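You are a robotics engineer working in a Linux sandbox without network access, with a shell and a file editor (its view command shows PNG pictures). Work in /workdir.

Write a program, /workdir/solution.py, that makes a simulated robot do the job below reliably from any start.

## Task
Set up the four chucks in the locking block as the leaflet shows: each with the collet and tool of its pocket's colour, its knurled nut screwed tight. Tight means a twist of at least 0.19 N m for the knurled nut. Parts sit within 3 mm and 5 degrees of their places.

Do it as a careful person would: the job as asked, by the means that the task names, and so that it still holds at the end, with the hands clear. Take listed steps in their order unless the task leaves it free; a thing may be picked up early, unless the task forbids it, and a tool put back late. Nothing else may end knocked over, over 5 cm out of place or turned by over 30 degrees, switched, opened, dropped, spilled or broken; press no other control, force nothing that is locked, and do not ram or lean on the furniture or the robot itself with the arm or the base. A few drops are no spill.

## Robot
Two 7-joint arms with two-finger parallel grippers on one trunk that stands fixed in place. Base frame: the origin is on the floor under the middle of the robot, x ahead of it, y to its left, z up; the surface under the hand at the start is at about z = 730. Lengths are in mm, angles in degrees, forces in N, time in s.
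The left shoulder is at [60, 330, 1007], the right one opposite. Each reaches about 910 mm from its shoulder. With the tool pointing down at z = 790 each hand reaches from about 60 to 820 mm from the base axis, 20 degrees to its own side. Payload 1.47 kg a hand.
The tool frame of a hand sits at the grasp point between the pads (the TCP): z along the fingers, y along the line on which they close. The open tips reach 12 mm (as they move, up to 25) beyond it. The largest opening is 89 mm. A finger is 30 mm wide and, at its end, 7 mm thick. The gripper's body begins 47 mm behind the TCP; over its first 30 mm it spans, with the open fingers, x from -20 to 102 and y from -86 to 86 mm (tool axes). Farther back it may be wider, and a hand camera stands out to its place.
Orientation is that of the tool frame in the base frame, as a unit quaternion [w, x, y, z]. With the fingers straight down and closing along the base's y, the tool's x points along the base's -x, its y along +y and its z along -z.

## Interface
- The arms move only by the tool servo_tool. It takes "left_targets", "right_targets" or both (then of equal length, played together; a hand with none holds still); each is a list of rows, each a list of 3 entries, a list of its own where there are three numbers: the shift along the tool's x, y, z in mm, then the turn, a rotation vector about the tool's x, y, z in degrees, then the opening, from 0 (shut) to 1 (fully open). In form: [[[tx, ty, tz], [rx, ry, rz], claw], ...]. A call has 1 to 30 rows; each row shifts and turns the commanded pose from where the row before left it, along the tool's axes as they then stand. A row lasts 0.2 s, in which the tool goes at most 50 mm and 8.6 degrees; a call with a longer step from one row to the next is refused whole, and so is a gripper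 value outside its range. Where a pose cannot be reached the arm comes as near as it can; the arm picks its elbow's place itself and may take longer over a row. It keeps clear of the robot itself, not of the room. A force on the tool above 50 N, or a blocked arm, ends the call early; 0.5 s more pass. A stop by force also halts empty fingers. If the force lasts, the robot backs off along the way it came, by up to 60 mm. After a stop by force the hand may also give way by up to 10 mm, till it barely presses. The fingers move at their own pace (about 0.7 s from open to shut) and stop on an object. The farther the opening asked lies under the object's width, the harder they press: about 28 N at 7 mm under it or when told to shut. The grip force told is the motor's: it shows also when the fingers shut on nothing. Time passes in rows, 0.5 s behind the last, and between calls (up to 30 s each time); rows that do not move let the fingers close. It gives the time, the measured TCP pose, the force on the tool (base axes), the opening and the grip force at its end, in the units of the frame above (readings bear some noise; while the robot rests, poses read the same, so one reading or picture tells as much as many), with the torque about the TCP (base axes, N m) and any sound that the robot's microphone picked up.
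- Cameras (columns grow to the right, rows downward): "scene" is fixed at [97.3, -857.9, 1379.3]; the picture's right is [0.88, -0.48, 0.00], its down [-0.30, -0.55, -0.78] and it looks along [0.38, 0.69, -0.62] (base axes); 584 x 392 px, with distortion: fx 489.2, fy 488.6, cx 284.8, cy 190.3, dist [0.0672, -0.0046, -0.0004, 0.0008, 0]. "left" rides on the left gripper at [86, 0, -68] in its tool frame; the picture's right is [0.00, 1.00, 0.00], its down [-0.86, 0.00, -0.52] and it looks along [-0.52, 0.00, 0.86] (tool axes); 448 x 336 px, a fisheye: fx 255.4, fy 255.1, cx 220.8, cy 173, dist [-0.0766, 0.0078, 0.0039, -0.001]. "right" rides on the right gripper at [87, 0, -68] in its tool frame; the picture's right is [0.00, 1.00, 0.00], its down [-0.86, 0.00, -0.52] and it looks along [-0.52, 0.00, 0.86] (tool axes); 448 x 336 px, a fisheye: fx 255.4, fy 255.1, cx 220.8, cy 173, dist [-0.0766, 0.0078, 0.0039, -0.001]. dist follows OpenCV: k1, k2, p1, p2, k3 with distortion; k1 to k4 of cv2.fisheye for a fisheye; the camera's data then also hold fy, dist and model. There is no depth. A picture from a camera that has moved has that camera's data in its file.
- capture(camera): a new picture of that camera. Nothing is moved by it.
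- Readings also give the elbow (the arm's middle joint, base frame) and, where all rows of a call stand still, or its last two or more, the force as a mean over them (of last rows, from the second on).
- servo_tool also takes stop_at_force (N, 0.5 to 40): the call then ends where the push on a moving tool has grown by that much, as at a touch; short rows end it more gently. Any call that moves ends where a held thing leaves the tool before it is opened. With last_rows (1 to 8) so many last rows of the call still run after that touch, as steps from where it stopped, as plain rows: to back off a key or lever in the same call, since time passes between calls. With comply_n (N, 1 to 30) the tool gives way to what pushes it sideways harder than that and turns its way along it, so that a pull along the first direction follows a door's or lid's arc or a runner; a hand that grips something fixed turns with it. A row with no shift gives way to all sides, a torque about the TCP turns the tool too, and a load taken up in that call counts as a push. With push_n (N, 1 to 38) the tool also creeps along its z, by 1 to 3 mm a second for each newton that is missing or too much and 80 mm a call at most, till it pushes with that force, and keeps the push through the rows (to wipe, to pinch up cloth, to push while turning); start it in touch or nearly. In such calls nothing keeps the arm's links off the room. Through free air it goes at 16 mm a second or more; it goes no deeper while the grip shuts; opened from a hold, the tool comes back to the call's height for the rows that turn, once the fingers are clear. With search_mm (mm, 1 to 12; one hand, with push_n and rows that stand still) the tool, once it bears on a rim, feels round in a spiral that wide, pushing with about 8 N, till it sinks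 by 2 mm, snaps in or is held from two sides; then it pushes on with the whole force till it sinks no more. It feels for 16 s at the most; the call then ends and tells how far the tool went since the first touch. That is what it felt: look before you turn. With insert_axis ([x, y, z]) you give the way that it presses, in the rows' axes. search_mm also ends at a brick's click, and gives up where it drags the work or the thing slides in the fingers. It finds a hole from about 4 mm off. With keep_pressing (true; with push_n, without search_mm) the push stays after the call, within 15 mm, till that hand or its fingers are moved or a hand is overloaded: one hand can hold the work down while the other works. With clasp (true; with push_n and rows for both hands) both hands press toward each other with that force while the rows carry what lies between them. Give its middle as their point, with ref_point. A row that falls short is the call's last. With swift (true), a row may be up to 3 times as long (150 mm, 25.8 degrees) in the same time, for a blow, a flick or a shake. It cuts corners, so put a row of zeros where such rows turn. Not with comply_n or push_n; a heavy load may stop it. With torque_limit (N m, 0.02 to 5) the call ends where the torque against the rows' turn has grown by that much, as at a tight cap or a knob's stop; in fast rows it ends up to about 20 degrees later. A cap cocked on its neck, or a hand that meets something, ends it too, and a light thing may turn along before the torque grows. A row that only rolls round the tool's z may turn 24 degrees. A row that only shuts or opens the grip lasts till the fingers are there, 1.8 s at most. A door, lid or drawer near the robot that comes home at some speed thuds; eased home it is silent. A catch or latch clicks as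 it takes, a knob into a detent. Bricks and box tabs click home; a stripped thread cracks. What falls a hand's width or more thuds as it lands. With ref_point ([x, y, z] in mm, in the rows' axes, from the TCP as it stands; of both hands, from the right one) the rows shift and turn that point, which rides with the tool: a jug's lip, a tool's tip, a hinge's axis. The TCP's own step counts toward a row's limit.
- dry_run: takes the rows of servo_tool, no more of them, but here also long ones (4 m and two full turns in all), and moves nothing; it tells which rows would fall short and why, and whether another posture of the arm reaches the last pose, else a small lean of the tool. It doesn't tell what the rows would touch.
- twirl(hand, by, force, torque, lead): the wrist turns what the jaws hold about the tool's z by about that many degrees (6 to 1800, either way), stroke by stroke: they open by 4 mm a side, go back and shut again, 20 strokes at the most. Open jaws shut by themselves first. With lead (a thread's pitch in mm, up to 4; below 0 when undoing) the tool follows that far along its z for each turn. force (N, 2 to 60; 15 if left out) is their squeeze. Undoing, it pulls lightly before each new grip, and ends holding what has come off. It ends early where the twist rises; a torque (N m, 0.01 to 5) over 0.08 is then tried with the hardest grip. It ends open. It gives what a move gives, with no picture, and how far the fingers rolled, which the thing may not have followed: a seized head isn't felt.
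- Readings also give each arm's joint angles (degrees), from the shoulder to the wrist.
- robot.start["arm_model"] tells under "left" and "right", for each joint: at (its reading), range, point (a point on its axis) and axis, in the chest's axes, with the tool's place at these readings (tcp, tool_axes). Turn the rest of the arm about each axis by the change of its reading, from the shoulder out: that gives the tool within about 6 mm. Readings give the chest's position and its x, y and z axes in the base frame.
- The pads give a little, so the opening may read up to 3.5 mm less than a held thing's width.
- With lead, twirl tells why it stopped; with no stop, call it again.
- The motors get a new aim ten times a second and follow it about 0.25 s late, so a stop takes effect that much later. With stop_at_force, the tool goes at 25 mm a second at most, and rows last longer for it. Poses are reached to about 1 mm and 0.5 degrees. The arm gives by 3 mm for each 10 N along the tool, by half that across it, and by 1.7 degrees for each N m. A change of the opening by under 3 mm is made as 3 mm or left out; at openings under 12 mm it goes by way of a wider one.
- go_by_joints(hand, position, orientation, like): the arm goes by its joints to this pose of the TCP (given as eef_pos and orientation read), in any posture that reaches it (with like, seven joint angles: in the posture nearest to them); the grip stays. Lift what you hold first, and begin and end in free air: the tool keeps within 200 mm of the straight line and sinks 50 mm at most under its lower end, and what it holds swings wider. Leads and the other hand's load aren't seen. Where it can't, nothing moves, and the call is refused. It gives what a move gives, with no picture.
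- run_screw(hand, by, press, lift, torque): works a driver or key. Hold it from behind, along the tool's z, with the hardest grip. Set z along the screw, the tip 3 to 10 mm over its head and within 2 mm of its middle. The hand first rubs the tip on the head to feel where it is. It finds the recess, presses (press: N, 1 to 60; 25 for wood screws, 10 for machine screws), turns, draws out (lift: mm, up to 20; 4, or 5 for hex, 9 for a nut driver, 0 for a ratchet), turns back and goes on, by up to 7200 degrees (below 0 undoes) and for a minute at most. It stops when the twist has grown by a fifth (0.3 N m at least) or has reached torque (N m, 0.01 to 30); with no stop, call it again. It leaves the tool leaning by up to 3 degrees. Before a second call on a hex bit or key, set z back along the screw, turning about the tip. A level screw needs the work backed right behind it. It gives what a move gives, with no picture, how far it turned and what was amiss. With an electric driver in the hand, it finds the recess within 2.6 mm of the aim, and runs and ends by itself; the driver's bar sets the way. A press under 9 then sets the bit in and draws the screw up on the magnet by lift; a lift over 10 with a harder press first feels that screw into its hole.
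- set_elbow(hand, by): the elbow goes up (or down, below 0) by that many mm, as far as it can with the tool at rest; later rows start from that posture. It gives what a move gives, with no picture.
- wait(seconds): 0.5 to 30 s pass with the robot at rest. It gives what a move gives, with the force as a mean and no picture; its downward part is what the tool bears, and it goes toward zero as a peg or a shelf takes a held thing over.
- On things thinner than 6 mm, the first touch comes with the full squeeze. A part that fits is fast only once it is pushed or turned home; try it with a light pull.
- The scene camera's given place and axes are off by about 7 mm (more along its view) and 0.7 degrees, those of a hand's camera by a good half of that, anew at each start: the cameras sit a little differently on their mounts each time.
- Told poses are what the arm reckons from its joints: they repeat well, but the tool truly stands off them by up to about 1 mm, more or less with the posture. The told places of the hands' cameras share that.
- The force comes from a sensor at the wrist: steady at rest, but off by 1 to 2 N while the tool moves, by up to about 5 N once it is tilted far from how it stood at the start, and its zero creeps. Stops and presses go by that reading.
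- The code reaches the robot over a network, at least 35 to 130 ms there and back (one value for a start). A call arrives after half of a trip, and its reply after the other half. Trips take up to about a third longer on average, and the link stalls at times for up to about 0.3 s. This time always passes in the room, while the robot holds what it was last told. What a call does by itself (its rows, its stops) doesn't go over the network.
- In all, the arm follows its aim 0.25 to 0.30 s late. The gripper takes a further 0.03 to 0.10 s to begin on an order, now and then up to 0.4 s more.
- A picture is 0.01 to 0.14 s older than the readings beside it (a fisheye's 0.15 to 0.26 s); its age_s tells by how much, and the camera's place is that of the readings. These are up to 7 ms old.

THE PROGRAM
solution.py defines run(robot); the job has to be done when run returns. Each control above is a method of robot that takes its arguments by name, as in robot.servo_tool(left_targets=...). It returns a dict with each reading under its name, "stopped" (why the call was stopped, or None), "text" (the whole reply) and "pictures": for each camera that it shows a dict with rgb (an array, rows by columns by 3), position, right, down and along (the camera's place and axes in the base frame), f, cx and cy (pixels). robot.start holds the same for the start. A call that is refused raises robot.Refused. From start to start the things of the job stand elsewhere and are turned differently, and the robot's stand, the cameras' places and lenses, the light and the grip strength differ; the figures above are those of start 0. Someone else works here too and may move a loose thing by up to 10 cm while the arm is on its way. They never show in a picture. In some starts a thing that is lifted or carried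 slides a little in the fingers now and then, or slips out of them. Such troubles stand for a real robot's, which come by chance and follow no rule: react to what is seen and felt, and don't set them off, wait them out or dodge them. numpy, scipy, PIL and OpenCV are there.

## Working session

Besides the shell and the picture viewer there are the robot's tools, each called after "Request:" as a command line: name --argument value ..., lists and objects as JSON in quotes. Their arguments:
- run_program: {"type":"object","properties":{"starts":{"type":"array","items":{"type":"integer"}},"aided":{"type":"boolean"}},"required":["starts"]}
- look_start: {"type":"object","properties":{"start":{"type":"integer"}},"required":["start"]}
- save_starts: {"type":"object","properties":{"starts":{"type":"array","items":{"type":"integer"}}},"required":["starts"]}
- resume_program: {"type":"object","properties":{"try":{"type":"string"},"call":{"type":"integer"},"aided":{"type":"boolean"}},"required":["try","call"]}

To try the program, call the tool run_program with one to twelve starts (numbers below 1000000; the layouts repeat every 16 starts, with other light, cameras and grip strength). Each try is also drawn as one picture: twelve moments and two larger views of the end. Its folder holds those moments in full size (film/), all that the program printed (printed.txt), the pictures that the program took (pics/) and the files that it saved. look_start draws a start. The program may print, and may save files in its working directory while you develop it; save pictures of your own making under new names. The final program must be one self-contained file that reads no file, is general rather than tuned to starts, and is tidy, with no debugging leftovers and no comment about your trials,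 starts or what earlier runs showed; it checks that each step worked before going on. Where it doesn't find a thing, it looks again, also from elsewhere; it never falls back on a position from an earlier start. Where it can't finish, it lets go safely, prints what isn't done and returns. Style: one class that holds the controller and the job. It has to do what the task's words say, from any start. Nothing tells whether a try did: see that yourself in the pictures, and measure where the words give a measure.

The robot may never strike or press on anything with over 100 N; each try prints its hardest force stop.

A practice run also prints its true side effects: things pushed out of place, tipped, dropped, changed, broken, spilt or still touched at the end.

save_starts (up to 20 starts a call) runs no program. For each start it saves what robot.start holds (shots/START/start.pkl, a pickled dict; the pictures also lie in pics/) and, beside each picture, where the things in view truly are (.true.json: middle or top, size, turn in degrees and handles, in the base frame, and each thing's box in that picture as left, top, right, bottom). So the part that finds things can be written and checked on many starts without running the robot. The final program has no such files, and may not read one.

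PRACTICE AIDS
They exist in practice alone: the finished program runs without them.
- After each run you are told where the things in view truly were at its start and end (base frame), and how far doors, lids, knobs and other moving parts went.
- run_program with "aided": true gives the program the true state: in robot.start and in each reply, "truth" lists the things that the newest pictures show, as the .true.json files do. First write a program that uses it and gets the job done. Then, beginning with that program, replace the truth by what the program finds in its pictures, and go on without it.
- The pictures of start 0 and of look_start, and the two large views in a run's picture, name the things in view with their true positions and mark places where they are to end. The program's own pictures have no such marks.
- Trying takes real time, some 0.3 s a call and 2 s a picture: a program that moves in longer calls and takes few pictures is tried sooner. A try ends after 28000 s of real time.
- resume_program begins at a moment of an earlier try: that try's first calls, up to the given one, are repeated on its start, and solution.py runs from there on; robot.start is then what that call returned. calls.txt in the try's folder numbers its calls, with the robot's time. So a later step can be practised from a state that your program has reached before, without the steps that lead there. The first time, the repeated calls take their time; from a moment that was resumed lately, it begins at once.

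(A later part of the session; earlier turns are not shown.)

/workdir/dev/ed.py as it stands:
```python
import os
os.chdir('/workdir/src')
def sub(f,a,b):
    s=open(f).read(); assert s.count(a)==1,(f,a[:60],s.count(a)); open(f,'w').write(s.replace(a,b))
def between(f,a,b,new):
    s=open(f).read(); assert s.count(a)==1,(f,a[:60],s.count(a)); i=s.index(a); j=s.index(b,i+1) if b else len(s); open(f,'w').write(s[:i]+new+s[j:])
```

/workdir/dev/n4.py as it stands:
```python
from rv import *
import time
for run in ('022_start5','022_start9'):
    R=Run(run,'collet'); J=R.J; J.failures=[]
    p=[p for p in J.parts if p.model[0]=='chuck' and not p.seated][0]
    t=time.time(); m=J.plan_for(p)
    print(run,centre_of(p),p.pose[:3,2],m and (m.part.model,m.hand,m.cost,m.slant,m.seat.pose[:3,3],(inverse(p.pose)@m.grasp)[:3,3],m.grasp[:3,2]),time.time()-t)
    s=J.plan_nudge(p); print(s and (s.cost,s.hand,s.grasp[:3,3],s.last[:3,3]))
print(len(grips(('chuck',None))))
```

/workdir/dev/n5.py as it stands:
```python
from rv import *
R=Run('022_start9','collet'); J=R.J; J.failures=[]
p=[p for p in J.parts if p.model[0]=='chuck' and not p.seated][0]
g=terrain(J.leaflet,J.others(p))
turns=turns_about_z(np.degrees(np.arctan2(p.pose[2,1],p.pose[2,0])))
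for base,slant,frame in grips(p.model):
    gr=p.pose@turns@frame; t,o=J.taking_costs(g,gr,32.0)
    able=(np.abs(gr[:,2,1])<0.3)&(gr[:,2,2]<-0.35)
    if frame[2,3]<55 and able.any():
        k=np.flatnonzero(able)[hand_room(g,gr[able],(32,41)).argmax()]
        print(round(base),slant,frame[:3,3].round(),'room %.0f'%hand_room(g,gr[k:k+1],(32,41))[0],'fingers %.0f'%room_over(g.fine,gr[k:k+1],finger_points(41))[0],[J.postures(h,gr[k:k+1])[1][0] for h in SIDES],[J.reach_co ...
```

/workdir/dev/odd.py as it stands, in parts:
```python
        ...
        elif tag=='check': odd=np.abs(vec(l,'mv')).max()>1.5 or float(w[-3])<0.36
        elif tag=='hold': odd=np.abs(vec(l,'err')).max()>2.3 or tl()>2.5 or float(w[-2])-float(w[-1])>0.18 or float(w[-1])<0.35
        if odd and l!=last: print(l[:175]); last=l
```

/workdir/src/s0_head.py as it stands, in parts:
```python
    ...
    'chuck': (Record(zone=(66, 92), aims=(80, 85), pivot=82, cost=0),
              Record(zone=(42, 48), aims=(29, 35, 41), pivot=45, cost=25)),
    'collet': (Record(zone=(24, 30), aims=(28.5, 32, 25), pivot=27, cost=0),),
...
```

```bash
cd /workdir/dev; cat > p.py <<'E'
from ed import *
sub('s0_head.py','Record(zone=(42, 48), aims=(29, 35, 41), pivot=45, cost=25)','Record(zone=(40, 48), aims=(29, 31, 33, 35, 37, 39), pivot=44, cost=25)')
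E
python p.py; ../src/make.sh; OMP_NUM_THREADS=1 python n5.py | sed 's/np.True_/T/g; s/np.False_/F/g; s/np.float64//g' | sort -k2,2n | grep "T"; OMP_NUM_THREADS=1 python n4.py; cat n2.py; cat n1.py
```

```text
88 -150 [-2.  0. 16.] room -94 fingers -25 [T, T] [(inf), (5.0)] [ 0.8  -0.3  -0.52]
89 -150 [ 0.  0. 15.] room -96 fingers -27 [T, T] [(inf), (5.0)] [ 0.8  -0.3  -0.52]
78 -120 [-13.   0.  18.] room -26 fingers -8 [T, F] [(9.0), (inf)] [ 0.29 -0.42 -0.86]
80 -120 [-11.   0.  20.] room -29 fingers -9 [T, F] [(9.0), (inf)] [ 0.29 -0.42 -0.86]
80 -120 [-13.   0.  19.] room -26 fingers -8 [T, F] [(9.0), (inf)] [ 0.29 -0.42 -0.86]
69 105 [18.  0. 24.] room 3 fingers 4 [T, F] [(3.0), (inf)] [ 0.19 -0.11 -0.98]
75 105 [15.  0. 24.] room 1 fingers 1 [T, F] [(3.0), (inf)] [ 0.19 -0.11 -0.98]
75 105 [18.  0. 23.] room 4 fingers 4 [T, F] [(3.0), (inf)] [ 0.19 -0.11 -0.98]
75 120 [13.  0. 20.] room -3 fingers -2 [T, F] [(1.0), (inf)] [ 0.4  -0.23 -0.89]
78 120 [13.  0. 18.] room -3 fingers -2 [T, F] [(1.0), (inf)] [ 0.4  -0.23 -0.89]
80 120 [11.  0. 20.] room -5 fingers -5 [T, F] [(1.0), (inf)] [ 0.4  -0.23 -0.89]
80 120 [13.  0. 19.] room -3 fingers -2 [T, F] [(1.0), (inf)] [ 0.4  -0.23 -0.89]
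83 135 [ 5.  0. 17.] room -11 fingers -11 [T, F] [(4.0), (inf)] [ 0.5  -0.49 -0.71]
88 150 [ 2.  0. 16.] room -60 fingers -9 [T, F] [(inf), (inf)] [ 0.67 -0.53 -0.52]
89 150 [-0.  0. 15.] room -61 fingers -11 [T, F] [(inf), (inf)] [ 0.67 -0.53 -0.52]
022_start5 [-80.18 175.27  20.6 ] [0.9  0.35 0.27] (('chuck', None), 'left', np.float64(76.01216878620869), -90, array([ -88.75, -160.  ,   22.9 ]), array([-21.65,   0.16,  29.  ]), array([ 0.25,  0.1 , -0.96])) 2.8769643306732178
(np.float64(-122.26006258460887), 'left', array([-106.48,  198.5 ,   45.87]), array([-73.57, 179.5 ,  45.87]))
022_start9 [149.96 108.79  12.01] [ 0.87 -0.49 -0.04] (('chuck', None), 'left', np.float64(82.11639362628387), 105, array([-53.75,  80.  ,  22.9 ]), array([-15.19,   9.69,  24.17]), array([ 0.19, -0.11, -0.98])) 1.2235424518585205
None
302
from rv import *
import time
R=Run('020_start7','nut'); J=R.J; J.failures=[]
S0=[list(s) for s in J.stacks]
def make(model,c,axis):
    p=new_part(model,np.array(c,float),unit(axis)); p.pose[2,3]-=height_over_fixtures(carried(p.pose,skin_of(model))); p.slots_known=model[0]=='chuck'
    n=list(KINDS).index(model[0]); J.stacks=[s[:n] for s in S0]
    J.parts=[q for s in J.stacks for q in s]+[p]
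    return p
if __name__=='__main__':
    p=make(('tool',0),(-110,0,0),(0,1,0)); print(p.pose)
    g=terrain(J.leaflet,J.others(p))
    print(len(list(strokes(g,p))))
    turns=turns_about_z(np.degrees(np.arctan2(p.pose[2,1],p.pose[2,0]))); seat=J.final_seats(p)[0]
    for base,slant,frame in grips(p.model):
        if abs(slant)>105: continue
        gr=p.pose@turns@frame; t,o=J.taking_costs(g,gr,6.0)
        if np.isfinite(t).any():
            pl=seat.pose@turns@frame
            print(round(base),slant,np.round(frame[:3,3]),'take',np.flatnonzero(np.isfinite(t)),[np.isfinite(J.reach_costs(h,g,gr)+t).sum() for h in SIDES],'give',np.isfinite(letting_go(g,p.model,seat,pl)[0]).sum(),[(J.postures(h,pl)[1].sum(),np.isfinite(J.reach_costs(h,g,pl)).sum(),np.isfinite(J.reach_costs(h,g,pl)+letting_go(g,p.model,seat,pl)[0]).sum()) for h in SIDES])
from n2 import *
def test(model,c,axis,tag):
    p=make(model,c,axis)
    out=[]
    for k in range(4):
        t=time.time(); m=J.plan_for(p); dt=time.time()-t
        if m is None:
            s=J.plan_nudge(p); out.append('NUDGE %s (%.0fs)'%(s and (round(s.cost),s.grasp[:3,3].round(),(s.last-s.grasp)[:3,3].round()),dt)); break
        out.append('%s c%.0f s%d hz%.0f ->%s %s (%.0fs)'%(m.hand[0],m.cost,m.slant,angle_between(m.grasp[:3,2],-UP),centre_of(moved(p,m.seat.pose)).round(),m.seat.pose[:3,2].round(),dt))
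        if m.seat.final: break
        p.pose=m.seat.pose
    print(tag,model,c,re.sub(r'\. +|\.(?=\])',' ',' | '.join(out)),flush=True)
if sys.argv[1]=='a':
  for c in [(-100,20,10),(90,-60,10),(-63,0,10)]:
    test(('nut',None),c,(0,0,-1),'inv'); test(('nut',None),c,(1,0,0),'side+x'); test(('nut',None),c,(0,1,0),'side y')
else:
  for c in [(-100,20,10),(90,-60,10),(-63,0,10)]:
    test(('collet',1),c,(0,0,-1),'inv'); test(('collet',1),c,(0,1,0.15),'lie y');
    test(('tool',0),c,(0,1,0),'lie y')
  test(('tool',0),(-110,0,0),(1,0,0),'lie x'); test(('tool',0),(-110,0,0),(-1,0,0),'lie -x'); test(('tool',3),(-47,0,0),(0,1,0),'wall')
  test(('collet',1),(-53,0,0),(0,1,0.15),'wall'); test(('chuck',None),(-100,0,0),(0,0,-1),'inv')
```

Request:
run_program --starts '[10,13,14,15,12,20,21,22]' --aided true

```text
start 10: the program ran to its end; ended at 1358 s after 712 calls; force stops 0; side effects: none; picture: runs/023_start10/film.png
truly, at the start (base frame, mm): collet chuck middle [424.0, 15.0, 788.0], turned -70.0 degrees; red collet middle [533.0, 270.0, 759.0], turned -103.0 degrees; twist drill middle [579.0, -425.0, 788.0], turned -90.0 degrees; collet chuck middle [628.0, 292.0, 776.0], turned -11.0 degrees; yellow collet middle [460.0, -103.0, 759.0], turned 94.0 degrees; reamer middle [579.0, -475.0, 789.0], turned -90.0 degrees; collet chuck middle [645.0, 22.0, 788.0], turned -141.0 degrees; green collet middle [370.0, 271.0, 759.0], turned 100.0 degrees; edge finder middle [579.0, -375.0, 781.0], turned -90.0 degrees; collet chuck middle [657.0, 202.0, 788.0], turned 144.0 degrees; blue collet middle [649.0, -71.0, 759.0], turned 119.0 degrees; spot drill middle [579.0, -325.0, 783.0], turned -90.0 degrees; knurled nut middle [444.0, -514.0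, 753.0], turned -147.0 degrees; knurled nut middle [378.0, -127.0, 753.0], turned 119.0 degrees; knurled nut middle [666.0, -387.0, 753.0], turned -116.0 degrees; knurled nut middle [384.0, -331.0, 753.0], turned -162.0 degrees
truly, at the end (base frame, mm): collet chuck middle [539.0, -233.0, 794.0], turned -88.0 degrees; red collet middle [539.0, -8.0, 835.0], turned -60.0 degrees; twist drill middle [540.0, -8.0, 864.0], turned -60.0 degrees; collet chuck middle [539.0, -158.0, 794.0], turned -89.0 degrees; yellow collet middle [539.0, -82.0, 835.0], turned 62.0 degrees; reamer middle [539.0, -82.0, 865.0], turned -61.0 degrees; collet chuck middle [539.0, -8.0, 794.0], turned -89.0 degrees; green collet middle [539.0, -157.0, 835.0], turned 68.0 degrees; edge finder middle [539.0, -157.0, 857.0], turned -76.0 degrees; collet chuck middle [539.0, -83.0, 794.0], turned 91.0 degrees; blue collet middle [538.0, -232.0, 835.0], turned 121.0 degrees; spot drill middle [539.0, -232.0, 859.0], turned -90.0 degrees; knurled nut middle [539.0, -83.0, 841.0], turned -118.0 degrees; knurled nut middle [539.0, -158.0, 841.0], turned 123.0 degrees; knurled nut middle [539.0, -8.0, 841.0], turned -86.0 degrees; knurled nut middle [539.0, -233.0, 841.0], turned -149.0 degrees
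   #658 STOP twirl: the twist at the wrist rose to the torque asked for
   #677 STOP twirl: the twist at the wrist rose to the torque asked for
   #694 STOP twirl: the twist at the wrist rose to the torque asked for
   #708 STOP twirl: the twist at the wrist rose to the torque asked for
All four chucks are set up and their nuts are tight.
real 1258 s

start 13: the program ran to its end; ended at 1532 s after 852 calls; force stops 0; side effects: none; picture: runs/023_start13/film.png
truly, at the start (base frame, mm): collet chuck middle [701.0, 187.0, 788.0], turned 93.0 degrees; red collet middle [374.0, 255.0, 741.0], turned -64.0 degrees; twist drill middle [629.0, -375.0, 788.0], turned -90.0 degrees; collet chuck middle [662.0, 327.0, 788.0], turned -78.0 degrees; yellow collet middle [481.0, -224.0, 759.0], turned 125.0 degrees; reamer middle [629.0, -425.0, 789.0], turned -90.0 degrees; collet chuck middle [408.0, 27.0, 788.0], turned 85.0 degrees; green collet middle [486.0, 255.0, 759.0], turned -23.0 degrees; edge finder middle [629.0, -325.0, 781.0], turned -90.0 degrees; collet chuck middle [664.0, 403.0, 750.0], turned -6.0 degrees; blue collet middle [455.0, -125.0, 759.0], turned -172.0 degrees; spot drill middle [629.0, -275.0, 783.0], turned -90.0 degrees; knurled nut middle [560.0, -480.0, 749.0], turned -11.0 degrees; knurled nut middle [701.0, -58.0, 753.0], turned -156.0 degrees; knurled nut middle [533.0, -304.0, 753.0], turned 42.0 degrees; knurled nut middle [677.0, -304.0, 753.0], turned 71.0 degrees
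truly, at the end (base frame, mm): collet chuck middle [589.0, 42.0, 794.0], turned 92.0 degrees; red collet middle [589.0, 42.0, 835.0], turned 46.0 degrees; twist drill middle [589.0, 42.0, 864.0], turned -61.0 degrees; collet chuck middle [589.0, -108.0, 794.0], turned -92.0 degrees; yellow collet middle [589.0, -33.0, 835.0], turned 168.0 degrees; reamer middle [589.0, -34.0, 865.0], turned -63.0 degrees; collet chuck middle [589.0, -33.0, 794.0], turned 89.0 degrees; green collet middle [590.0, -108.0, 835.0], turned -54.0 degrees; edge finder middle [589.0, -108.0, 857.0], turned -79.0 degrees; collet chuck middle [589.0, -183.0, 794.0], turned 92.0 degrees; blue collet middle [588.0, -183.0, 835.0], turned -173.0 degrees; spot drill middle [588.0, -182.0, 859.0], turned -43.0 degrees; knurled nut middle [589.0, -108.0, 841.0], turned 87.0 degrees; knurled nut middle [589.0, -33.0, 841.0], turned -119.0 degrees; knurled nut middle [589.0, -183.0, 841.0], turned 58.0 degrees; knurled nut middle [589.0, 42.0, 841.0], turned 20.0 degrees
   #452 STOP servo_tool: stopped in row 4 (right hand): the held thing left the tool; the commanded pose is now the measured one
Trouble: a move ended early: stopped in row 4 (right hand): the held thing left the tool; the commanded pose is now the measured one
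   #594 STOP servo_tool: stopped in row 4 (right hand): the held thing left the tool; the commanded pose is now the measured one
Trouble: a move ended early: stopped in row 4 (right hand): the held thing left the tool; the commanded pose is now the measured one
   #656 STOP servo_tool: stopped in row 5 (right hand): the held thing left the tool; the commanded pose is now the measured one
Trouble: a move ended early: stopped in row 5 (right hand): the held thing left the tool; the commanded pose is now the measured one
   #792 STOP twirl: the twist at the wrist rose to the torque asked for
   #804 STOP twirl: the twist at the wrist rose to the torque asked for
Trouble: the right arm falls short of its goal
   #837 STOP twirl: the twist at the wrist rose to the torque asked for
   #847 STOP twirl: the twist at the wrist rose to the torque asked for
All four chucks are set up and their nuts are tight.
real 1422 s

start 14: the program ran to its end; ended at 1476 s after 844 calls; force stops 0; side effects: none; picture: runs/023_start14/film.png
truly, at the start (base frame, mm): collet chuck middle [439.0, 360.0, 791.0], turned -90.0 degrees; red collet middle [497.0, 427.0, 759.0], turned 136.0 degrees; twist drill middle [529.0, -275.0, 788.0], turned -90.0 degrees; collet chuck middle [558.0, 421.0, 788.0], turned -14.0 degrees; yellow collet middle [350.0, -96.0, 759.0], turned -121.0 degrees; reamer middle [529.0, -325.0, 789.0], turned -90.0 degrees; collet chuck middle [520.0, 212.0, 787.0], turned -175.0 degrees; green collet middle [300.0, 415.0, 759.0], turned -91.0 degrees; edge finder middle [529.0, -225.0, 781.0], turned -90.0 degrees; collet chuck middle [287.0, 224.0, 776.0], turned -44.0 degrees; blue collet middle [366.0, 32.0, 759.0], turned -110.0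 degrees; spot drill middle [529.0, -175.0, 783.0], turned -90.0 degrees; knurled nut middle [286.0, -160.0, 748.0], turned -15.0 degrees; knurled nut middle [347.0, -296.0, 753.0], turned 30.0 degrees; knurled nut middle [600.0, -383.0, 748.0], turned -172.0 degrees; knurled nut middle [450.0, -381.0, 749.0], turned -24.0 degrees
truly, at the end (base frame, mm): collet chuck middle [489.0, 67.0, 794.0], turned -89.0 degrees; red collet middle [489.0, 142.0, 835.0], turned 53.0 degrees; twist drill middle [489.0, 142.0, 864.0], turned -61.0 degrees; collet chuck middle [489.0, -83.0, 794.0], turned -91.0 degrees; yellow collet middle [489.0, 67.0, 835.0], turned -117.0 degrees; reamer middle [490.0, 68.0, 865.0], turned -68.0 degrees; collet chuck middle [489.0, 142.0, 794.0], turned -88.0 degrees; green collet middle [490.0, -8.0, 835.0], turned 0.0 degrees; edge finder middle [490.0, -8.0, 857.0], turned -74.0 degrees; collet chuck middle [489.0, -8.0, 794.0], turned -89.0 degrees; blue collet middle [489.0, -83.0, 835.0], turned -114.0 degrees; spot drill middle [489.0, -83.0, 859.0], turned -77.0 degrees; knurled nut middle [489.0, 142.0, 841.0], turned -28.0 degrees; knurled nut middle [489.0, -83.0, 841.0], turned 48.0 degrees; knurled nut middle [489.0, 67.0, 841.0], turned -39.0 degrees; knurled nut middle [489.0, -8.0, 841.0], turned 95.0 degrees
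   #381 STOP servo_tool: stopped in row 3 (left hand): the held thing left the tool; the commanded pose is now the measured one
Trouble: a move ended early: stopped in row 3 (left hand): the held thing left the tool; the commanded pose is now the measured one
Trouble: there is no clear way for the right hand
   #795 STOP twirl: the twist at the wrist rose to the torque asked for
   #813 STOP twirl: the twist at the wrist rose to the torque asked for
   #825 STOP twirl: the twist at the wrist rose to the torque asked for
   #839 STOP twirl: the twist at the wrist rose to the torque asked for
All four chucks are set up and their nuts are tight.
real 1399 s

start 15: the program ran to its end; ended at 1386 s after 761 calls; force stops 0; side effects: none; picture: runs/023_start15/film.png
truly, at the start (base frame, mm): collet chuck middle [746.0, 51.0, 788.0], turned -14.0 degrees; red collet middle [563.0, -67.0, 759.0], turned -103.0 degrees; twist drill middle [679.0, -425.0, 788.0], turned -90.0 degrees; collet chuck middle [459.0, 99.0, 788.0], turned -136.0 degrees; yellow collet middle [765.0, 226.0, 759.0], turned 83.0 degrees; reamer middle [679.0, -475.0, 789.0], turned -90.0 degrees; collet chuck middle [589.0, 125.0, 791.0], turned -90.0 degrees; green collet middle [694.0, 265.0, 759.0], turned 30.0 degrees; edge finder middle [679.0, -375.0, 781.0], turned -90.0 degrees; collet chuck middle [746.0, 131.0, 788.0], turned -132.0 degrees; blue collet middle [519.0, -34.0, 759.0], turned -16.0 degrees; spot drill middle [679.0, -325.0, 783.0], turned -90.0 degrees; knurled nut middle [537.0, -156.0, 753.0], turned -128.0 degrees; knurled nut middle [435.0, -45.0, 748.0], turned -18.0 degrees; knurled nut middle [681.0, -536.0, 748.0], turned 105.0 degrees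; knurled nut middle [456.0, -514.0, 750.0], turned -46.0 degrees
truly, at the end (base frame, mm): collet chuck middle [639.0, -158.0, 794.0], turned -88.0 degrees; red collet middle [640.0, -8.0, 835.0], turned 143.0 degrees; twist drill middle [640.0, -8.0, 864.0], turned -60.0 degrees; collet chuck middle [639.0, -83.0, 794.0], turned -88.0 degrees; yellow collet middle [640.0, -83.0, 835.0], turned 67.0 degrees; reamer middle [639.0, -83.0, 865.0], turned -60.0 degrees; collet chuck middle [639.0, -233.0, 794.0], turned -88.0 degrees; green collet middle [639.0, -158.0, 835.0], turned 52.0 degrees; edge finder middle [639.0, -158.0, 857.0], turned -75.0 degrees; collet chuck middle [640.0, -8.0, 794.0], turned -88.0 degrees; blue collet middle [640.0, -233.0, 835.0], turned -48.0 degrees; spot drill middle [640.0, -233.0, 859.0], turned -90.0 degrees; knurled nut middle [639.0, -158.0, 841.0], turned -172.0 degrees; knurled nut middle [639.0, -233.0, 841.0], turned 3.0 degrees; knurled nut middle [639.0, -83.0, 841.0], turned -151.0 degrees; knurled nut middle [640.0, -8.0, 841.0], turned 104.0 degrees
   #717 STOP twirl: the twist at the wrist rose to the torque asked for
   #731 STOP twirl: the twist at the wrist rose to the torque asked for
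   #744 STOP twirl: the twist at the wrist rose to the torque asked for
   #757 STOP twirl: the twist at the wrist rose to the torque asked for
All four chucks are set up and their nuts are tight.
real 1334 s

start 12: the program ran to its end; ended at 1409 s after 757 calls; force stops 0; side effects: none; picture: runs/023_start12/film.png
truly, at the start (base frame, mm): collet chuck middle [459.0, 75.0, 788.0], turned -14.0 degrees; red collet middle [325.0, 160.0, 741.0], turned 103.0 degrees; twist drill middle [579.0, -375.0, 788.0], turned -90.0 degrees; collet chuck middle [333.0, 234.0, 776.0], turned -13.0 degrees; yellow collet middle [632.0, 310.0, 759.0], turned 60.0 degrees; reamer middle [579.0, -425.0, 789.0], turned -90.0 degrees; collet chuck middle [414.0, 299.0, 788.0], turned 61.0 degrees; green collet middle [392.0, 17.0, 759.0], turned 2.0 degrees; edge finder middle [579.0, -325.0, 781.0], turned -90.0 degrees; collet chuck middle [634.0, 90.0, 788.0], turned 120.0 degrees; blue collet middle [612.0, -11.0, 759.0], turned 38.0 degrees; spot drill middle [579.0, -275.0, 783.0], turned -90.0 degrees; knurled nut middle [337.0, -319.0, 749.0], turned -116.0 degrees; knurled nut middle [365.0, -116.0, 753.0], turned 153.0 degrees; knurled nut middle [553.0, -479.0, 750.0], turned 134.0 degrees; knurled nut middle [368.0, -210.0, 753.0], turned -133.0 degrees
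truly, at the end (base frame, mm): collet chuck middle [539.0, -33.0, 794.0], turned -88.0 degrees; red collet middle [539.0, 42.0, 835.0], turned -137.0 degrees; twist drill middle [539.0, 42.0, 864.0], turned -59.0 degrees; collet chuck middle [539.0, 42.0, 794.0], turned -88.0 degrees; yellow collet middle [539.0, -33.0, 835.0], turned 15.0 degrees; reamer middle [539.0, -33.0, 865.0], turned -62.0 degrees; collet chuck middle [539.0, -183.0, 794.0], turned 89.0 degrees; green collet middle [539.0, -108.0, 835.0], turned 2.0 degrees; edge finder middle [539.0, -107.0, 857.0], turned -74.0 degrees; collet chuck middle [539.0, -108.0, 794.0], turned 90.0 degrees; blue collet middle [539.0, -182.0, 835.0], turned 35.0 degrees; spot drill middle [539.0, -182.0, 859.0], turned -93.0 degrees; knurled nut middle [539.0, 42.0, 841.0], turned -117.0 degrees; knurled nut middle [539.0, -108.0, 841.0], turned 149.0 degrees; knurled nut middle [539.0, -33.0, 841.0], turned -94.0 degrees; knurled nut middle [539.0, -183.0, 841.0], turned -101.0 degrees
Trouble: the nut is no longer where it was
Trouble: there is no clear way for the right hand
   #716 STOP twirl: the twist at the wrist rose to the torque asked for
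   #730 STOP twirl: the twist at the wrist rose to the torque asked for
   #741 STOP twirl: the twist at the wrist rose to the torque asked for
   #753 STOP twirl: the twist at the wrist rose to the torque asked for
All four chucks are set up and their nuts are tight.
real 1346 s

start 20: the program ran to its end; ended at 1390 s after 729 calls; force stops 0; side effects: none; picture: runs/023_start20/film.png
truly, at the start (base frame, mm): collet chuck middle [591.0, 85.0, 788.0], turned 148.0 degrees; red collet middle [377.0, 228.0, 759.0], turned 158.0 degrees; twist drill middle [529.0, -275.0, 788.0], turned -90.0 degrees; collet chuck middle [518.0, 429.0, 788.0], turned 146.0 degrees; yellow collet middle [404.0, 418.0, 759.0], turned -153.0 degrees; reamer middle [529.0, -325.0, 789.0], turned -90.0 degrees; collet chuck middle [587.0, 186.0, 788.0], turned 154.0 degrees; green collet middle [350.0, 73.0, 759.0], turned -87.0 degrees; edge finder middle [529.0, -225.0, 781.0], turned -90.0 degrees; collet chuck middle [664.0, 417.0, 752.0], turned 92.0 degrees; blue collet middle [302.0, 324.0, 759.0], turned -13.0 degrees; spot drill middle [529.0, -175.0, 783.0], turned -90.0 degrees; knurled nut middle [368.0, -100.0, 753.0], turned -112.0 degrees; knurled nut middle [439.0, -173.0, 753.0], turned -105.0 degrees; knurled nut middle [340.0, -11.0, 753.0], turned -29.0 degrees; knurled nut middle [595.0, -345.0, 753.0], turned 150.0 degrees
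truly, at the end (base frame, mm): collet chuck middle [489.0, 67.0, 794.0], turned 92.0 degrees; red collet middle [490.0, 142.0, 835.0], turned 143.0 degrees; twist drill middle [490.0, 142.0, 864.0], turned -61.0 degrees; collet chuck middle [489.0, -8.0, 794.0], turned 92.0 degrees; yellow collet middle [490.0, 68.0, 835.0], turned -110.0 degrees; reamer middle [490.0, 67.0, 865.0], turned -60.0 degrees; collet chuck middle [489.0, -83.0, 794.0], turned 88.0 degrees; green collet middle [490.0, -8.0, 835.0], turned -89.0 degrees; edge finder middle [490.0, -8.0, 857.0], turned -77.0 degrees; collet chuck middle [490.0, 142.0, 794.0], turned -90.0 degrees; blue collet middle [489.0, -83.0, 835.0], turned -47.0 degrees; spot drill middle [489.0, -83.0, 859.0], turned -77.0 degrees; knurled nut middle [489.0, -8.0, 841.0], turned -119.0 degrees; knurled nut middle [490.0, 142.0, 841.0], turned -150.0 degrees; knurled nut middle [489.0, -83.0, 841.0], turned -45.0 degrees; knurled nut middle [489.0, 67.0, 841.0], turned 179.0 degrees
   #675 STOP twirl: the twist at the wrist rose to the torque asked for
   #690 STOP twirl: the twist at the wrist rose to the torque asked for
   #705 STOP twirl: the twist at the wrist rose to the torque asked for
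   #724 STOP twirl: the twist at the wrist rose to the torque asked for
All four chucks are set up and their nuts are tight.
real 1299 s

start 21: the program ran to its end; ended at 1975 s after 1274 calls; force stops 0; side effects: none; picture: runs/023_start21/film.png
truly, at the start (base frame, mm): collet chuck middle [456.0, 295.0, 788.0], turned 177.0 degrees; red collet middle [641.0, 273.0, 759.0], turned 119.0 degrees; twist drill middle [679.0, -225.0, 788.0], turned -90.0 degrees; collet chuck middle [753.0, 436.0, 788.0], turned -159.0 degrees; yellow collet middle [450.0, 26.0, 759.0], turned 39.0 degrees; reamer middle [679.0, -275.0, 789.0], turned -90.0 degrees; collet chuck middle [497.0, 103.0, 788.0], turned 74.0 degrees; green collet middle [551.0, 99.0, 759.0], turned 90.0 degrees; edge finder middle [679.0, -175.0, 781.0], turned -90.0 degrees; collet chuck middle [433.0, 474.0, 776.0], turned 143.0 degrees; blue collet middle [751.0, 351.0, 759.0], turned -142.0 degrees; spot drill middle [679.0, -125.0, 783.0], turned -90.0 degrees; knurled nut middle [530.0, 37.0, 753.0], turned -105.0 degrees; knurled nut middle [746.0, 41.0, 753.0], turned -165.0 degrees; knurled nut middle [751.0, -183.0, 753.0], turned -159.0 degrees; knurled nut middle [595.0, -271.0, 753.0], turned -112.0 degrees
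truly, at the end (base frame, mm): collet chuck middle [639.0, -33.0, 794.0], turned 90.0 degrees; red collet middle [639.0, 192.0, 835.0], turned 16.0 degrees; twist drill middle [639.0, 192.0, 864.0], turned 102.0 degrees; collet chuck middle [639.0, 117.0, 794.0], turned -90.0 degrees; yellow collet middle [639.0, 118.0, 835.0], turned 38.0 degrees; reamer middle [639.0, 118.0, 865.0], turned -62.0 degrees; collet chuck middle [639.0, 192.0, 794.0], turned 90.0 degrees; green collet middle [639.0, 43.0, 835.0], turned 127.0 degrees; edge finder middle [639.0, 43.0, 857.0], turned -76.0 degrees; collet chuck middle [639.0, 42.0, 794.0], turned 91.0 degrees; blue collet middle [639.0, -32.0, 835.0], turned -177.0 degrees; spot drill middle [639.0, -32.0, 859.0], turned -77.0 degrees; knurled nut middle [639.0, 42.0, 841.0], turned -75.0 degrees; knurled nut middle [639.0, -33.0, 841.0], turned -160.0 degrees; knurled nut middle [639.0, 117.0, 841.0], turned -143.0 degrees; knurled nut middle [639.0, 192.0, 841.0], turned -89.0 degrees
Trouble: the red tool does not go into its place
Trouble: the red tool does not go into its place
   #1214 STOP twirl: the twist at the wrist rose to the torque asked for
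   #1227 STOP twirl: the twist at the wrist rose to the torque asked for
Trouble: the left arm falls short of its goal
   #1259 STOP twirl: the twist at the wrist rose to the torque asked for
   #1269 STOP twirl: the twist at the wrist rose to the torque asked for
All four chucks are set up and their nuts are tight.
real 1793 s

start 22: the program ran to its end; ended at 1363 s after 777 calls; force stops 0; side effects: none; picture: runs/023_start22/film.png
truly, at the start (base frame, mm): collet chuck middle [646.0, 268.0, 788.0], turned 161.0 degrees; red collet middle [358.0, 173.0, 759.0], turned -151.0 degrees; twist drill middle [579.0, -425.0, 788.0], turned -90.0 degrees; collet chuck middle [659.0, 175.0, 788.0], turned -117.0 degrees; yellow collet middle [464.0, -9.0, 759.0], turned 57.0 degrees; reamer middle [579.0, -475.0, 789.0], turned -90.0 degrees; collet chuck middle [643.0, -78.0, 788.0], turned -28.0 degrees; green collet middle [417.0, 265.0, 759.0], turned -12.0 degrees; edge finder middle [579.0, -375.0, 781.0], turned -90.0 degrees; collet chuck middle [621.0, 68.0, 788.0], turned -177.0 degrees; blue collet middle [360.0, -118.0, 759.0], turned -179.0 degrees; spot drill middle [579.0, -325.0, 783.0], turned -90.0 degrees; knurled nut middle [414.0, -312.0, 753.0], turned 131.0 degrees; knurled nut middle [677.0, -464.0, 750.0], turned -130.0 degrees; knurled nut middle [342.0, -515.0, 748.0], turned -151.0 degrees; knurled nut middle [522.0, -496.0, 753.0], turned -158.0 degrees
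truly, at the end (base frame, mm): collet chuck middle [539.0, -158.0, 794.0], turned 90.0 degrees; red collet middle [539.0, -7.0, 835.0], turned -146.0 degrees; twist drill middle [539.0, -7.0, 864.0], turned -70.0 degrees; collet chuck middle [539.0, -8.0, 794.0], turned -88.0 degrees; reamer middle [539.0, -82.0, 865.0], turned -64.0 degrees; collet chuck middle [539.0, -233.0, 794.0], turned -88.0 degrees; green collet middle [539.0, -158.0, 835.0], turned -36.0 degrees; edge finder middle [539.0, -158.0, 857.0], turned -77.0 degrees; collet chuck middle [539.0, -83.0, 794.0], turned -92.0 degrees; blue collet middle [539.0, -232.0, 835.0], turned 175.0 degrees; spot drill middle [539.0, -232.0, 859.0], turned -75.0 degrees; knurled nut middle [539.0, -233.0, 841.0], turned 151.0 degrees; knurled nut middle [539.0, -83.0, 841.0], turned -108.0 degrees; knurled nut middle [539.0, -8.0, 841.0], turned 46.0 degrees; knurled nut middle [539.0, -158.0, 841.0], turned -131.0 degrees
   #210 STOP servo_tool: stopped in row 3 (left hand): the held thing left the tool; the commanded pose is now the measured one
Trouble: a move ended early: stopped in row 3 (left hand): the held thing left the tool; the commanded pose is now the measured one
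   #728 STOP twirl: the twist at the wrist rose to the torque asked for
   #744 STOP twirl: the twist at the wrist rose to the torque asked for
   #758 STOP twirl: the twist at the wrist rose to the torque asked for
   #773 STOP twirl: the twist at the wrist rose to the torque asked for
All four chucks are set up and their nuts are tight.
real 1315 s
```

```bash
sort -k2,2n /tmp/mem.txt | tail -2; cd /workdir/dev; sed -i 's/or float(w\[-2\])-float(w\[-1\])>0.18 or float/or float/' odd.py; python odd.py 023_start10 023_start13 023_start14 023_start15 023_start12 | cut -c1-190
```

```text
18:06:21 2030 1954 33 0.19
17:48:48 2173 1810 33 5.54
===== 023_start10
All four chucks are set up and their nuts are tight.
real 1258 s
===== 023_start13
#224 t343 plan chuck: at [74.7 473. 8.9] tilt 75 left cost 23 slant 30 open 52 -> [0. -112.5 6. ] True
#236 t360 hold chuck: mv [22.1 0.6 4.5] rot [-0.7 69.2 0.8] err [-0.4 -4. -1. ] tilt 5.9/9 spin -0.2 0.70
#238 t363 refused left [-26.4, 56.0, 1.6, 46.4, 36.6, 102.5, 58.7] [12.6, 46.8, 1.0, 63.9, -4.5, 73.5, -19.8]
#244 t377 hold chuck: mv [-0. -0.1 0.2] rot [0.3 0. -0.2] err [3.7 0.4 -1.6] tilt 0.3/4 spin -0.0 0.67
#367 t542 plan red collet: at [-215.1 325.3 -0.8] tilt 84 left cost 38 slant 75 open 45 -> [0. 112.5 76. ] True
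#383 t567 refused left [21.6, -34.0, -1.0, 158.8, -9.7, 50.3, -123.6] [33.5, 32.3, -0.1, 139.3, 10.7, -66.7, -1.6]
#395 t589 check red collet: mv [1.8 -0.2 -0.6] rot [-0. -0.5 -0.1] err [-0.5 0.7 2.4] tilt 0.5/0 0.54 90 102
 #452 STOP servo_tool: stopped in row 4 (right hand): the held thing left the tool; the commanded pose is now the measured one
Trouble: a move ended early: stopped in row 4 (right hand): the held thing left the tool; the commanded pose is now the measured one
 #594 STOP servo_tool: stopped in row 4 (right hand): the held thing left the tool; the commanded pose is now the measured one
Trouble: a move ended early: stopped in row 4 (right hand): the held thing left the tool; the commanded pose is now the measured one
 #656 STOP servo_tool: stopped in row 5 (right hand): the held thing left the tool; the commanded pose is now the measured one
Trouble: a move ended early: stopped in row 5 (right hand): the held thing left the tool; the commanded pose is now the measured one
Trouble: the right arm falls short of its goal
#837 t1499 twirl nut: the twist at the wrist rose to the torque asked for 1078.0 126.8
All four chucks are set up and their nuts are tight.
real 1422 s
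===== 023_start14
#86 t128 found green collet: [-191. 383. 15.] err [-1.9 -1.5 -2. ] tilt 28.7/0 0.45 325 731
#125 t217 down chuck: (0, 0, 0) True 3.1
#135 t230 down chuck: (0, 0, 3) True 5.5
#140 t236 down chuck: (0, 0, -3) False 0.2
 #381 STOP servo_tool: stopped in row 3 (left hand): the held thing left the tool; the commanded pose is now the measured one
Trouble: a move ended early: stopped in row 3 (left hand): the held thing left the tool; the commanded pose is now the measured one
#406 t569 plan green collet: at [-208.2 369.6 -0.5] tilt 83 left cost 46 slant -90 open 45 -> [0. -37.5 76. ] True
#431 t613 down green collet: (0, 0, 0) True 3.9
#509 t711 down blue tool: (0, 0, 0) True 32.3
#516 t722 down blue tool: (-1.5, 0, 0) True 0.5
#544 t754 shift red tool: [1.1 -0.5 0. ]
#576 t796 shift green tool: [1.2 -0.6 0. ]
#615 t852 down nut: (0, 0, 0) True 6.0
#625 t862 down nut: (-1.5, 0, 0) True 0.8
#660 t909 shift nut: [1.3 -0.6 0. ]
#666 t918 down nut: (0, 0, 0) True 4.9
#674 t926 down nut: (-1.5, 0, 0) True 0.4
#692 t949 noway right [[-0.393, -0.92, 0.002, -207.035], [-0.92, 0.393, 0.004, -201.9], [-0.004, -0.001, -1.0, 100.158], [0.0, 0.0, 0.0, 1.0]] [[-0.914, 0.005, 0.406, -211.262
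Trouble: there is no clear way for the right hand
#727 t996 shift nut: [1.1 0. 0. ]
#752 t1031 plan nut: at [-203. -190.5 6.6] tilt 24 left cost 23 slant -15 open 62 -> [0. 112.5 93. ] True
#777 t1073 down nut: (0, 0, 0) True 4.3
#798 t1177 check nut: mv [-0.3 0.1 -1.6] rot [0.1 0.4 -0. ] err [0.4 -0.6 1.6] tilt 0.4/0 0.56 613 1163
#825 t1362 twirl nut: the twist at the wrist rose to the torque asked for 1050.0 126.4
All four chucks are set up and their nuts are tight.
real 1399 s
===== 023_start15
#269 t414 down red collet: (0, 0, 0) False 2.1
#337 t495 down yellow collet: (0, 0, 0) False 2.1
#348 t508 plan green collet: at [55.4 385.1 17.4] tilt 0 left cost 23 slant -15 open 45 -> [0. -37.5 76. ] True
#373 t541 down green collet: (0, 0, 0) False 3.3
#416 t598 check yellow tool: mv [0.1 0. 1.6] rot [0.1 0.8 0. ] err [-0.1 -0.3 -1.2] tilt 0.8/0 0.69 160 237
#441 t627 hold blue tool: mv [-0. 0. -0.] rot [0. 0. 0.] err [-0.7 -0.5 -2.6] tilt 0.2/0 0.83
#446 t633 down blue tool: (0, 0, 0) True 31.0
#448 t634 hold blue tool: mv [0. 0. 0.] rot [-0. 0. 0.] err [-1.4 -0.2 -2.6] tilt 0.2/0 0.83
#452 t644 down blue tool: (-1.5, 0, 0) False -3.0
#485 t679 shift red tool: [1.1 -0.2 0. ]
#595 t825 hold nut: mv [-0.2 0.1 -0.1] rot [-0. 0. 0.] err [1.6 -0.4 1.4] tilt 23.7/23 0.27
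#652 t913 down nut: (0, 0, 0) True 4.7
#654 t914 hold nut: mv [0.1 0.1 0.1] rot [0. -0. -0.] err [0.4 -0.4 1.3] tilt 0.4/3 0.44
#660 t922 down nut: (-1.5, 0, 0) False 0.2
#693 t964 refused right [-27.0, 58.7, 1.0, 28.0, 19.6, 102.3, 68.4] [23.1, 33.6, -0.0, 69.5, 0.2, 77.5, 11.2]
All four chucks are set up and their nuts are tight.
real 1334 s
===== 023_start12
#346 t509 plan red collet: at [-213.7 230. -0.8] tilt 83 left cost 38 slant 75 open 45 -> [0. 112.5 76. ] True
#361 t530 refused left [42.0, -36.4, -1.1, 156.5, -9.4, 55.6, -118.1] [35.8, 24.4, 0.6, 148.7, 11.1, -68.2, -1.7]
#366 t541 hold red collet: mv [-0.2 -0. -0.3] rot [0. 1.9 -0.1] err [0.3 -0.8 2.4] tilt 1.4/3 0.74
#370 t548 down red collet: (0, 0, 0) True 4.8
#374 t552 check red collet: mv [2.3 -0. -0.7] rot [-0. -0.4 -0. ] err [0.4 -0.3 3.2] tilt 0.4/0 0.51 105 119
#403 t591 shift yellow tool: [-0.3 -1.1 0. ]
#471 t683 shift red tool: [1.2 -0.4 0. ]
#512 t736 down green tool: (0, 0, 0) True 33.5
#518 t747 down green tool: (-1.5, 0, 0) False 0.1
#568 t815 track nut: mv [-1.8 0.5 -0. ] rot [0. -0. 0.] err [-75.4 39. 0.2] tilt 0.0/0 0.04 -1405.22 1446
Trouble: the nut is no longer where it was
#582 t835 noway right [[-0.885, 0.466, 0.003, -212.52], [0.466, 0.885, 0.003, -243.919], [-0.001, 0.004, -1.0, 101.358], [0.0, 0.0, 0.0, 1.0]] [[0.987, -0.001, 0.162, -214.625
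Trouble: there is no clear way for the right hand
#599 t860 hold nut: mv [-0.2 0.1 -0.2] rot [-0. 0. -0.] err [1.5 0.1 0.6] tilt 0.1/0 0.30
#610 t879 down nut: (0, 0, 0) True 3.7
#620 t890 down nut: (-1.5, 0, 0) True 0.2
#680 t976 plan nut: at [-201.7 -248.9 6.9] tilt 24 right cost 28 slant -15 open 62 -> [0. 112.5 93. ] True
#698 t1005 shift nut: [0.4 -1.3 0. ]
#716 t1104 twirl nut: the twist at the wrist rose to the torque asked for 1038.0 125.0
#741 t1299 twirl nut: the twist at the wrist rose to the torque asked for 1048.0 127.8
All four chucks are set up and their nuts are tight.
real 1346 s
```

```bash
cd /workdir/dev; python odd.py 023_start20 023_start21 023_start22 | cut -c1-170; grep "yellow collet" ../runs/023_start22/log.txt | cut -c1-170
```

```text
===== 023_start20
#207 t341 plan chuck: at [175.1 386.8 10.1] tilt 80 left cost 40 slant 75 open 52 -> [0. 112.5 11. ] False
#573 t861 down nut: (0, 0, 0) True 5.2
#582 t871 down nut: (-1.5, 0, 0) True 5.5
#586 t876 down nut: (1.5, 0, 0) True 1.0
#650 t964 shift nut: [1.2 0. 0. ]
#690 t1173 twirl nut: the twist at the wrist rose to the torque asked for 1039.0 126.1
#708 t1282 check nut: mv [-0.1 -0.4 -1.9] rot [-0.3 0.3 0. ] err [0.9 0.3 1.2] tilt 0.4/0 0.47 753 1124
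All four chucks are set up and their nuts are tight.
real 1299 s
===== 023_start21
#457 t654 track red tool: mv [2.3 0.1 1.3] rot [-0. -0. 0.] err [2.6 -0.1 -0.4] tilt 0.0/0 0.68 17 38
#465 t664 hold red tool: mv [-0.6 0.1 -0.8] rot [-0. -13. -0.1] err [1.3 0.9 -0.6] tilt 12.9/0 0.66
#470 t671 hold red tool: mv [0.2 0.1 0.4] rot [0. -0.6 0.6] err [2.2 1.3 -0.2] tilt 0.7/13 0.77
#479 t682 down red tool: (0, 0, 0) True 33.9
#481 t684 hold red tool: mv [0. 0.1 0. ] rot [0. 0. 0.1] err [2.5 0.6 0.2] tilt 0.3/14 0.77
#486 t689 down red tool: (-1.5, 0, 0) True 33.6
#494 t698 down red tool: (1.5, 0, 0) True 33.7
#498 t702 down red tool: (0, 1.4, 0) True 33.5
#504 t709 down red tool: (0, -1.4, 0) True 33.6
#512 t717 down red tool: (-3, 0, 0) True 33.6
#517 t724 down red tool: (3, 0, 0) True 33.9
#522 t730 down red tool: (-1.7, 1.5, 0) True 33.6
#526 t735 down red tool: (1.7, -1.5, 0) True 33.8
#534 t744 down red tool: (-1.7, -1.5, 0) True 33.7
#540 t750 down red tool: (1.7, 1.5, 0) True 33.8
#544 t755 down red tool: (-4.5, 0, 0) True 32.8
#552 t764 down red tool: (4.5, 0, 0) True 29.8
#555 t766 hold red tool: mv [-0. 0.1 -0. ] rot [-0. -0. -0.] err [2.6 1.1 0.4] tilt 0.1/14 0.86
#560 t771 hold red tool: mv [-0. 0.2 -0. ] rot [0. -0. 0.1] err [2.6 0.5 0.1] tilt 0.1/14 0.78
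#564 t777 down red tool: (0, 0, 0) True 33.6
#566 t778 hold red tool: mv [0. 0. 0.] rot [0. -0. 0.] err [2.2 0.9 0.4] tilt 0.2/14 0.74
#574 t787 down red tool: (-1.5, 0, 0) True 33.8
#579 t793 down red tool: (1.5, 0, 0) True 33.7
#585 t799 down red tool: (0, 1.4, 0) True 33.4
#593 t807 down red tool: (0, -1.4, 0) True 33.7
#599 t814 down red tool: (-3, 0, 0) True 33.6
#607 t823 down red tool: (3, 0, 0) True 29.7
#615 t831 down red tool: (-1.7, 1.5, 0) True 33.8
#623 t839 down red tool: (1.7, -1.5, 0) True 33.6
#630 t847 down red tool: (-1.7, -1.5, 0) True 33.8
#634 t852 down red tool: (1.7, 1.5, 0) True 33.8
#642 t860 down red tool: (-4.5, 0, 0) True 33.5
#646 t865 down red tool: (4.5, 0, 0) True 29.6
#649 t868 hold red tool: mv [0. 0.1 0. ] rot [0. 0. 0.2] err [2.1 1. 0.3] tilt 0.4/14 0.77
#654 t872 hold red tool: mv [0. -0.1 0. ] rot [-0. -0. -0.] err [2.6 0.4 0.4] tilt 0.5/13 0.79
#658 t878 down red tool: (0, 0, 0) True 33.6
#660 t879 hold red tool: mv [-0. 0.1 -0. ] rot [0. -0. 0.] err [2.5 0.6 0.2] tilt 0.4/14 0.65
#664 t884 down red tool: (-1.5, 0, 0) True 33.8
#669 t890 down red tool: (1.5, 0, 0) True 33.8
#673 t895 down red tool: (0, 1.4, 0) True 33.5
#679 t901 down red tool: (0, -1.4, 0) True 33.7
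#683 t906 down red tool: (-3, 0, 0) True 33.5
#689 t912 down red tool: (3, 0, 0) True 33.7
#693 t917 down red tool: (-1.7, 1.5, 0) True 33.6
#700 t925 down red tool: (1.7, -1.5, 0) True 33.7
#704 t930 down red tool: (-1.7, -1.5, 0) True 33.7
#708 t934 down red tool: (1.7, 1.5, 0) True 33.8
#714 t941 down red tool: (-4.5, 0, 0) True 33.4
#719 t947 down red tool: (4.5, 0, 0) True 29.7
#722 t949 hold red tool: mv [0. 0.1 0. ] rot [0. -0. 0.1] err [3.2 0.1 0.3] tilt 0.4/14 0.76
Trouble: the red tool does not go into its place
#727 t956 hold red tool: mv [0. -0.1 0. ] rot [0. -0. 0.1] err [2.5 -0.7 0.4] tilt 0.2/14 0.75
#732 t962 down red tool: (0, 0, 0) True 23.8
#734 t963 hold red tool: mv [0. 0.1 0. ] rot [0. -0. 0.] err [2. -0.2 0.3] tilt 0.1/14 0.67
#741 t971 down red tool: (-1.5, 0, 0) True 23.6
#749 t979 down red tool: (1.5, 0, 0) True 23.6
#753 t984 down red tool: (0, 1.4, 0) True 23.8
#758 t989 down red tool: (0, -1.4, 0) True 23.7
#766 t998 down red tool: (-3, 0, 0) True 23.8
#771 t1003 down red tool: (3, 0, 0) True 23.6
#775 t1008 down red tool: (-1.7, 1.5, 0) True 23.8
#781 t1014 down red tool: (1.7, -1.5, 0) True 23.8
#789 t1022 down red tool: (-1.7, -1.5, 0) True 23.8
#794 t1028 down red tool: (1.7, 1.5, 0) True 23.8
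#801 t1035 down red tool: (-4.5, 0, 0) True 23.4
#806 t1040 down red tool: (4.5, 0, 0) True 23.7
#809 t1042 hold red tool: mv [0. 0. 0.] rot [0. -0. 0.1] err [2. -0.4 0.4] tilt 0.3/13 0.64
#814 t1047 hold red tool: mv [0. 0.1 0. ] rot [0. -0. 0.] err [3. -0.5 -0.2] tilt 0.6/14 0.62
#822 t1056 down red tool: (0, 0, 0) True 23.7
#824 t1057 hold red tool: mv [5.4 0. 3.4] rot [-0. 2.4 -0.2] err [8.8 1.5 1.5] tilt 2.4/13 0.66
#827 t1060 hold red tool: mv [-0. 0.7 -0. ] rot [-0.1 -0. -0.2] err [8. 0.2 1.7] tilt 2.5/13 0.88
#832 t1065 hold red tool: mv [0.4 0.4 0.8] rot [0. 0. 0.6] err [9.6 -0.1 0.5] tilt 0.4/11 0.79
#835 t1070 down red tool: (0, 0, 0) True 17.0
#837 t1072 hold red tool: mv [-0. -0. -0.] rot [-0. 0. -0.] err [8.9 0. 1. ] tilt 0.6/12 0.58
#845 t1080 down red tool: (-1.5, 0, 0) True 24.7
#853 t1089 down red tool: (1.5, 0, 0) True 24.0
#861 t1098 down red tool: (0, 1.4, 0) True 16.8
#866 t1103 down red tool: (0, -1.4, 0) True 24.4
#870 t1108 down red tool: (-3, 0, 0) True 24.5
#878 t1116 down red tool: (3, 0, 0) True 24.5
#882 t1120 down red tool: (-1.7, 1.5, 0) True 24.6
#890 t1128 down red tool: (1.7, -1.5, 0) True 24.6
#894 t1133 down red tool: (-1.7, -1.5, 0) True 24.5
#899 t1138 down red tool: (1.7, 1.5, 0) True 23.6
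#904 t1144 down red tool: (-4.5, 0, 0) True 24.4
#910 t1150 down red tool: (4.5, 0, 0) True 24.5
#913 t1152 hold red tool: mv [-0. -0.1 -0. ] rot [0. -0. -0.] err [9.3 0.3 0.4] tilt 0.4/11 0.71
Trouble: the red tool does not go into its place
#935 t1193 found red tool: [-149. 72. 3.] err [1.7 -0.2 -0.5] tilt 95.1/90 0.48 385 512
#961 t1230 shift green tool: [1.1 0.2 0. ]
#988 t1271 plan red tool: at [-149.4 71.6 3.4] tilt 87 left cost 51 slant -90 open 15 -> [0. 112.5 76. ] True
#1010 t1300 hold red tool: mv [-0. 0.1 -0. ] rot [0. -0. 0.] err [2.7 0.9 2.4] tilt 0.0/2 0.72
#1059 t1369 down nut: (0, 0, 0) True 4.3
#1066 t1377 down nut: (-1.5, 0, 0) True 0.1
#1131 t1466 shift nut: [1.3 0.5 0. ]
#1140 t1480 check nut: mv [0.2 -0.2 -1.8] rot [-0.1 0.5 -0. ] err [1.2 -0.3 1.6] tilt 0.5/0 0.53 437 1122
#1148 t1492 plan nut: at [-43.8 -351.4 11.4] tilt 0 right cost 3 slant 0 open 62 -> [-135. 0. 0.] False
#1191 t1550 hold nut: mv [-0.2 0.2 -0.2] rot [-0.1 0. -0. ] err [1.5 -0.6 0.5] tilt 0.1/0 0.28
#1214 t1656 twirl nut: the twist at the wrist rose to the torque asked for 1030.0 127.0
Trouble: the left arm falls short of its goal
#1259 t1940 twirl nut: the twist at the wrist rose to the torque asked for 1090.0 127.4
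All four chucks are set up and their nuts are tight.
real 1793 s
===== 023_start22
 #210 STOP servo_tool: stopped in row 3 (left hand): the held thing left the tool; the commanded pose is now the measured one
Trouble: a move ended early: stopped in row 3 (left hand): the held thing left the tool; the commanded pose is now the measured one
#288 t420 down red collet: (0, 0, 0) False 2.7
#533 t725 shift green tool: [0.9 -1.1 0. ]
#616 t835 down nut: (0, 0, 0) True 4.6
#623 t843 down nut: (-1.5, 0, 0) True -0.4
#659 t888 shift nut: [1.2 0.3 0. ]
#667 t900 down nut: (0, 0, 0) True 4.6
#673 t907 down nut: (-1.5, 0, 0) True -0.4
#677 t911 check nut: mv [0.2 -0.2 -2.2] rot [-0.2 0.5 -0. ] err [0.8 -0.3 2.2] tilt 0.6/0 0.50 395 1122
#728 t1058 twirl nut: the twist at the wrist rose to the torque asked for 1063.0 127.2
#758 t1252 twirl nut: the twist at the wrist rose to the torque asked for 1045.0 127.4
All four chucks are set up and their nuts are tight.
real 1315 s
#89 t132 found yellow collet: [-75. 111.  17.] err [0.1 0.3 0.2] tilt 0.0/0 0.71 414 584
#366 t517 seen yellow collet: [-75. 111.  17.] err [ 0.2 -0.1  0.3] tilt 0.0/0 0.75 417 559
#366 t517 plan yellow collet: at [-74.9 110.9  17.4] tilt 0 right cost 5 slant 0 open 45 -> [ 0.  37.5 76. ] True
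#373 t527 track yellow collet: mv [0.  0.3 0. ] rot [ 0.  0. -0.] err [ 0.4 -0.2  0.2] tilt 0.0/0 0.69 396 642
#377 t531 track yellow collet: mv [-0.2 -0.1 -0. ] rot [-0.  0.  0.] err [ 0.2 -0.3  0.3] tilt 0.0/0 0.68 380 678
#378 t532 shut yellow collet: w 24.4 g 28
#381 t534 hold yellow collet: mv [0.1 0.6 0.1] rot [-0.  0. -0.] err [ 0.6 -0.4  0.9] tilt 0.3/0 0.74
#386 t541 hold yellow collet: mv [0.1 0.1 0.1] rot [-0.1  0.  -0. ] err [ 0.1 -0.1  0. ] tilt 0.2/0 0.65
#386 t541 shift yellow collet: [ 0.6 -0.4  0. ]
#391 t549 down yellow collet: (0, 0, 0) False 0.5
#395 t552 check yellow collet: mv [-0.  -0.1 -0. ] rot [-0.   0.2 -0. ] err [ 0.6 -0.9  0.1] tilt 0.2/0 0.67 99 125
```

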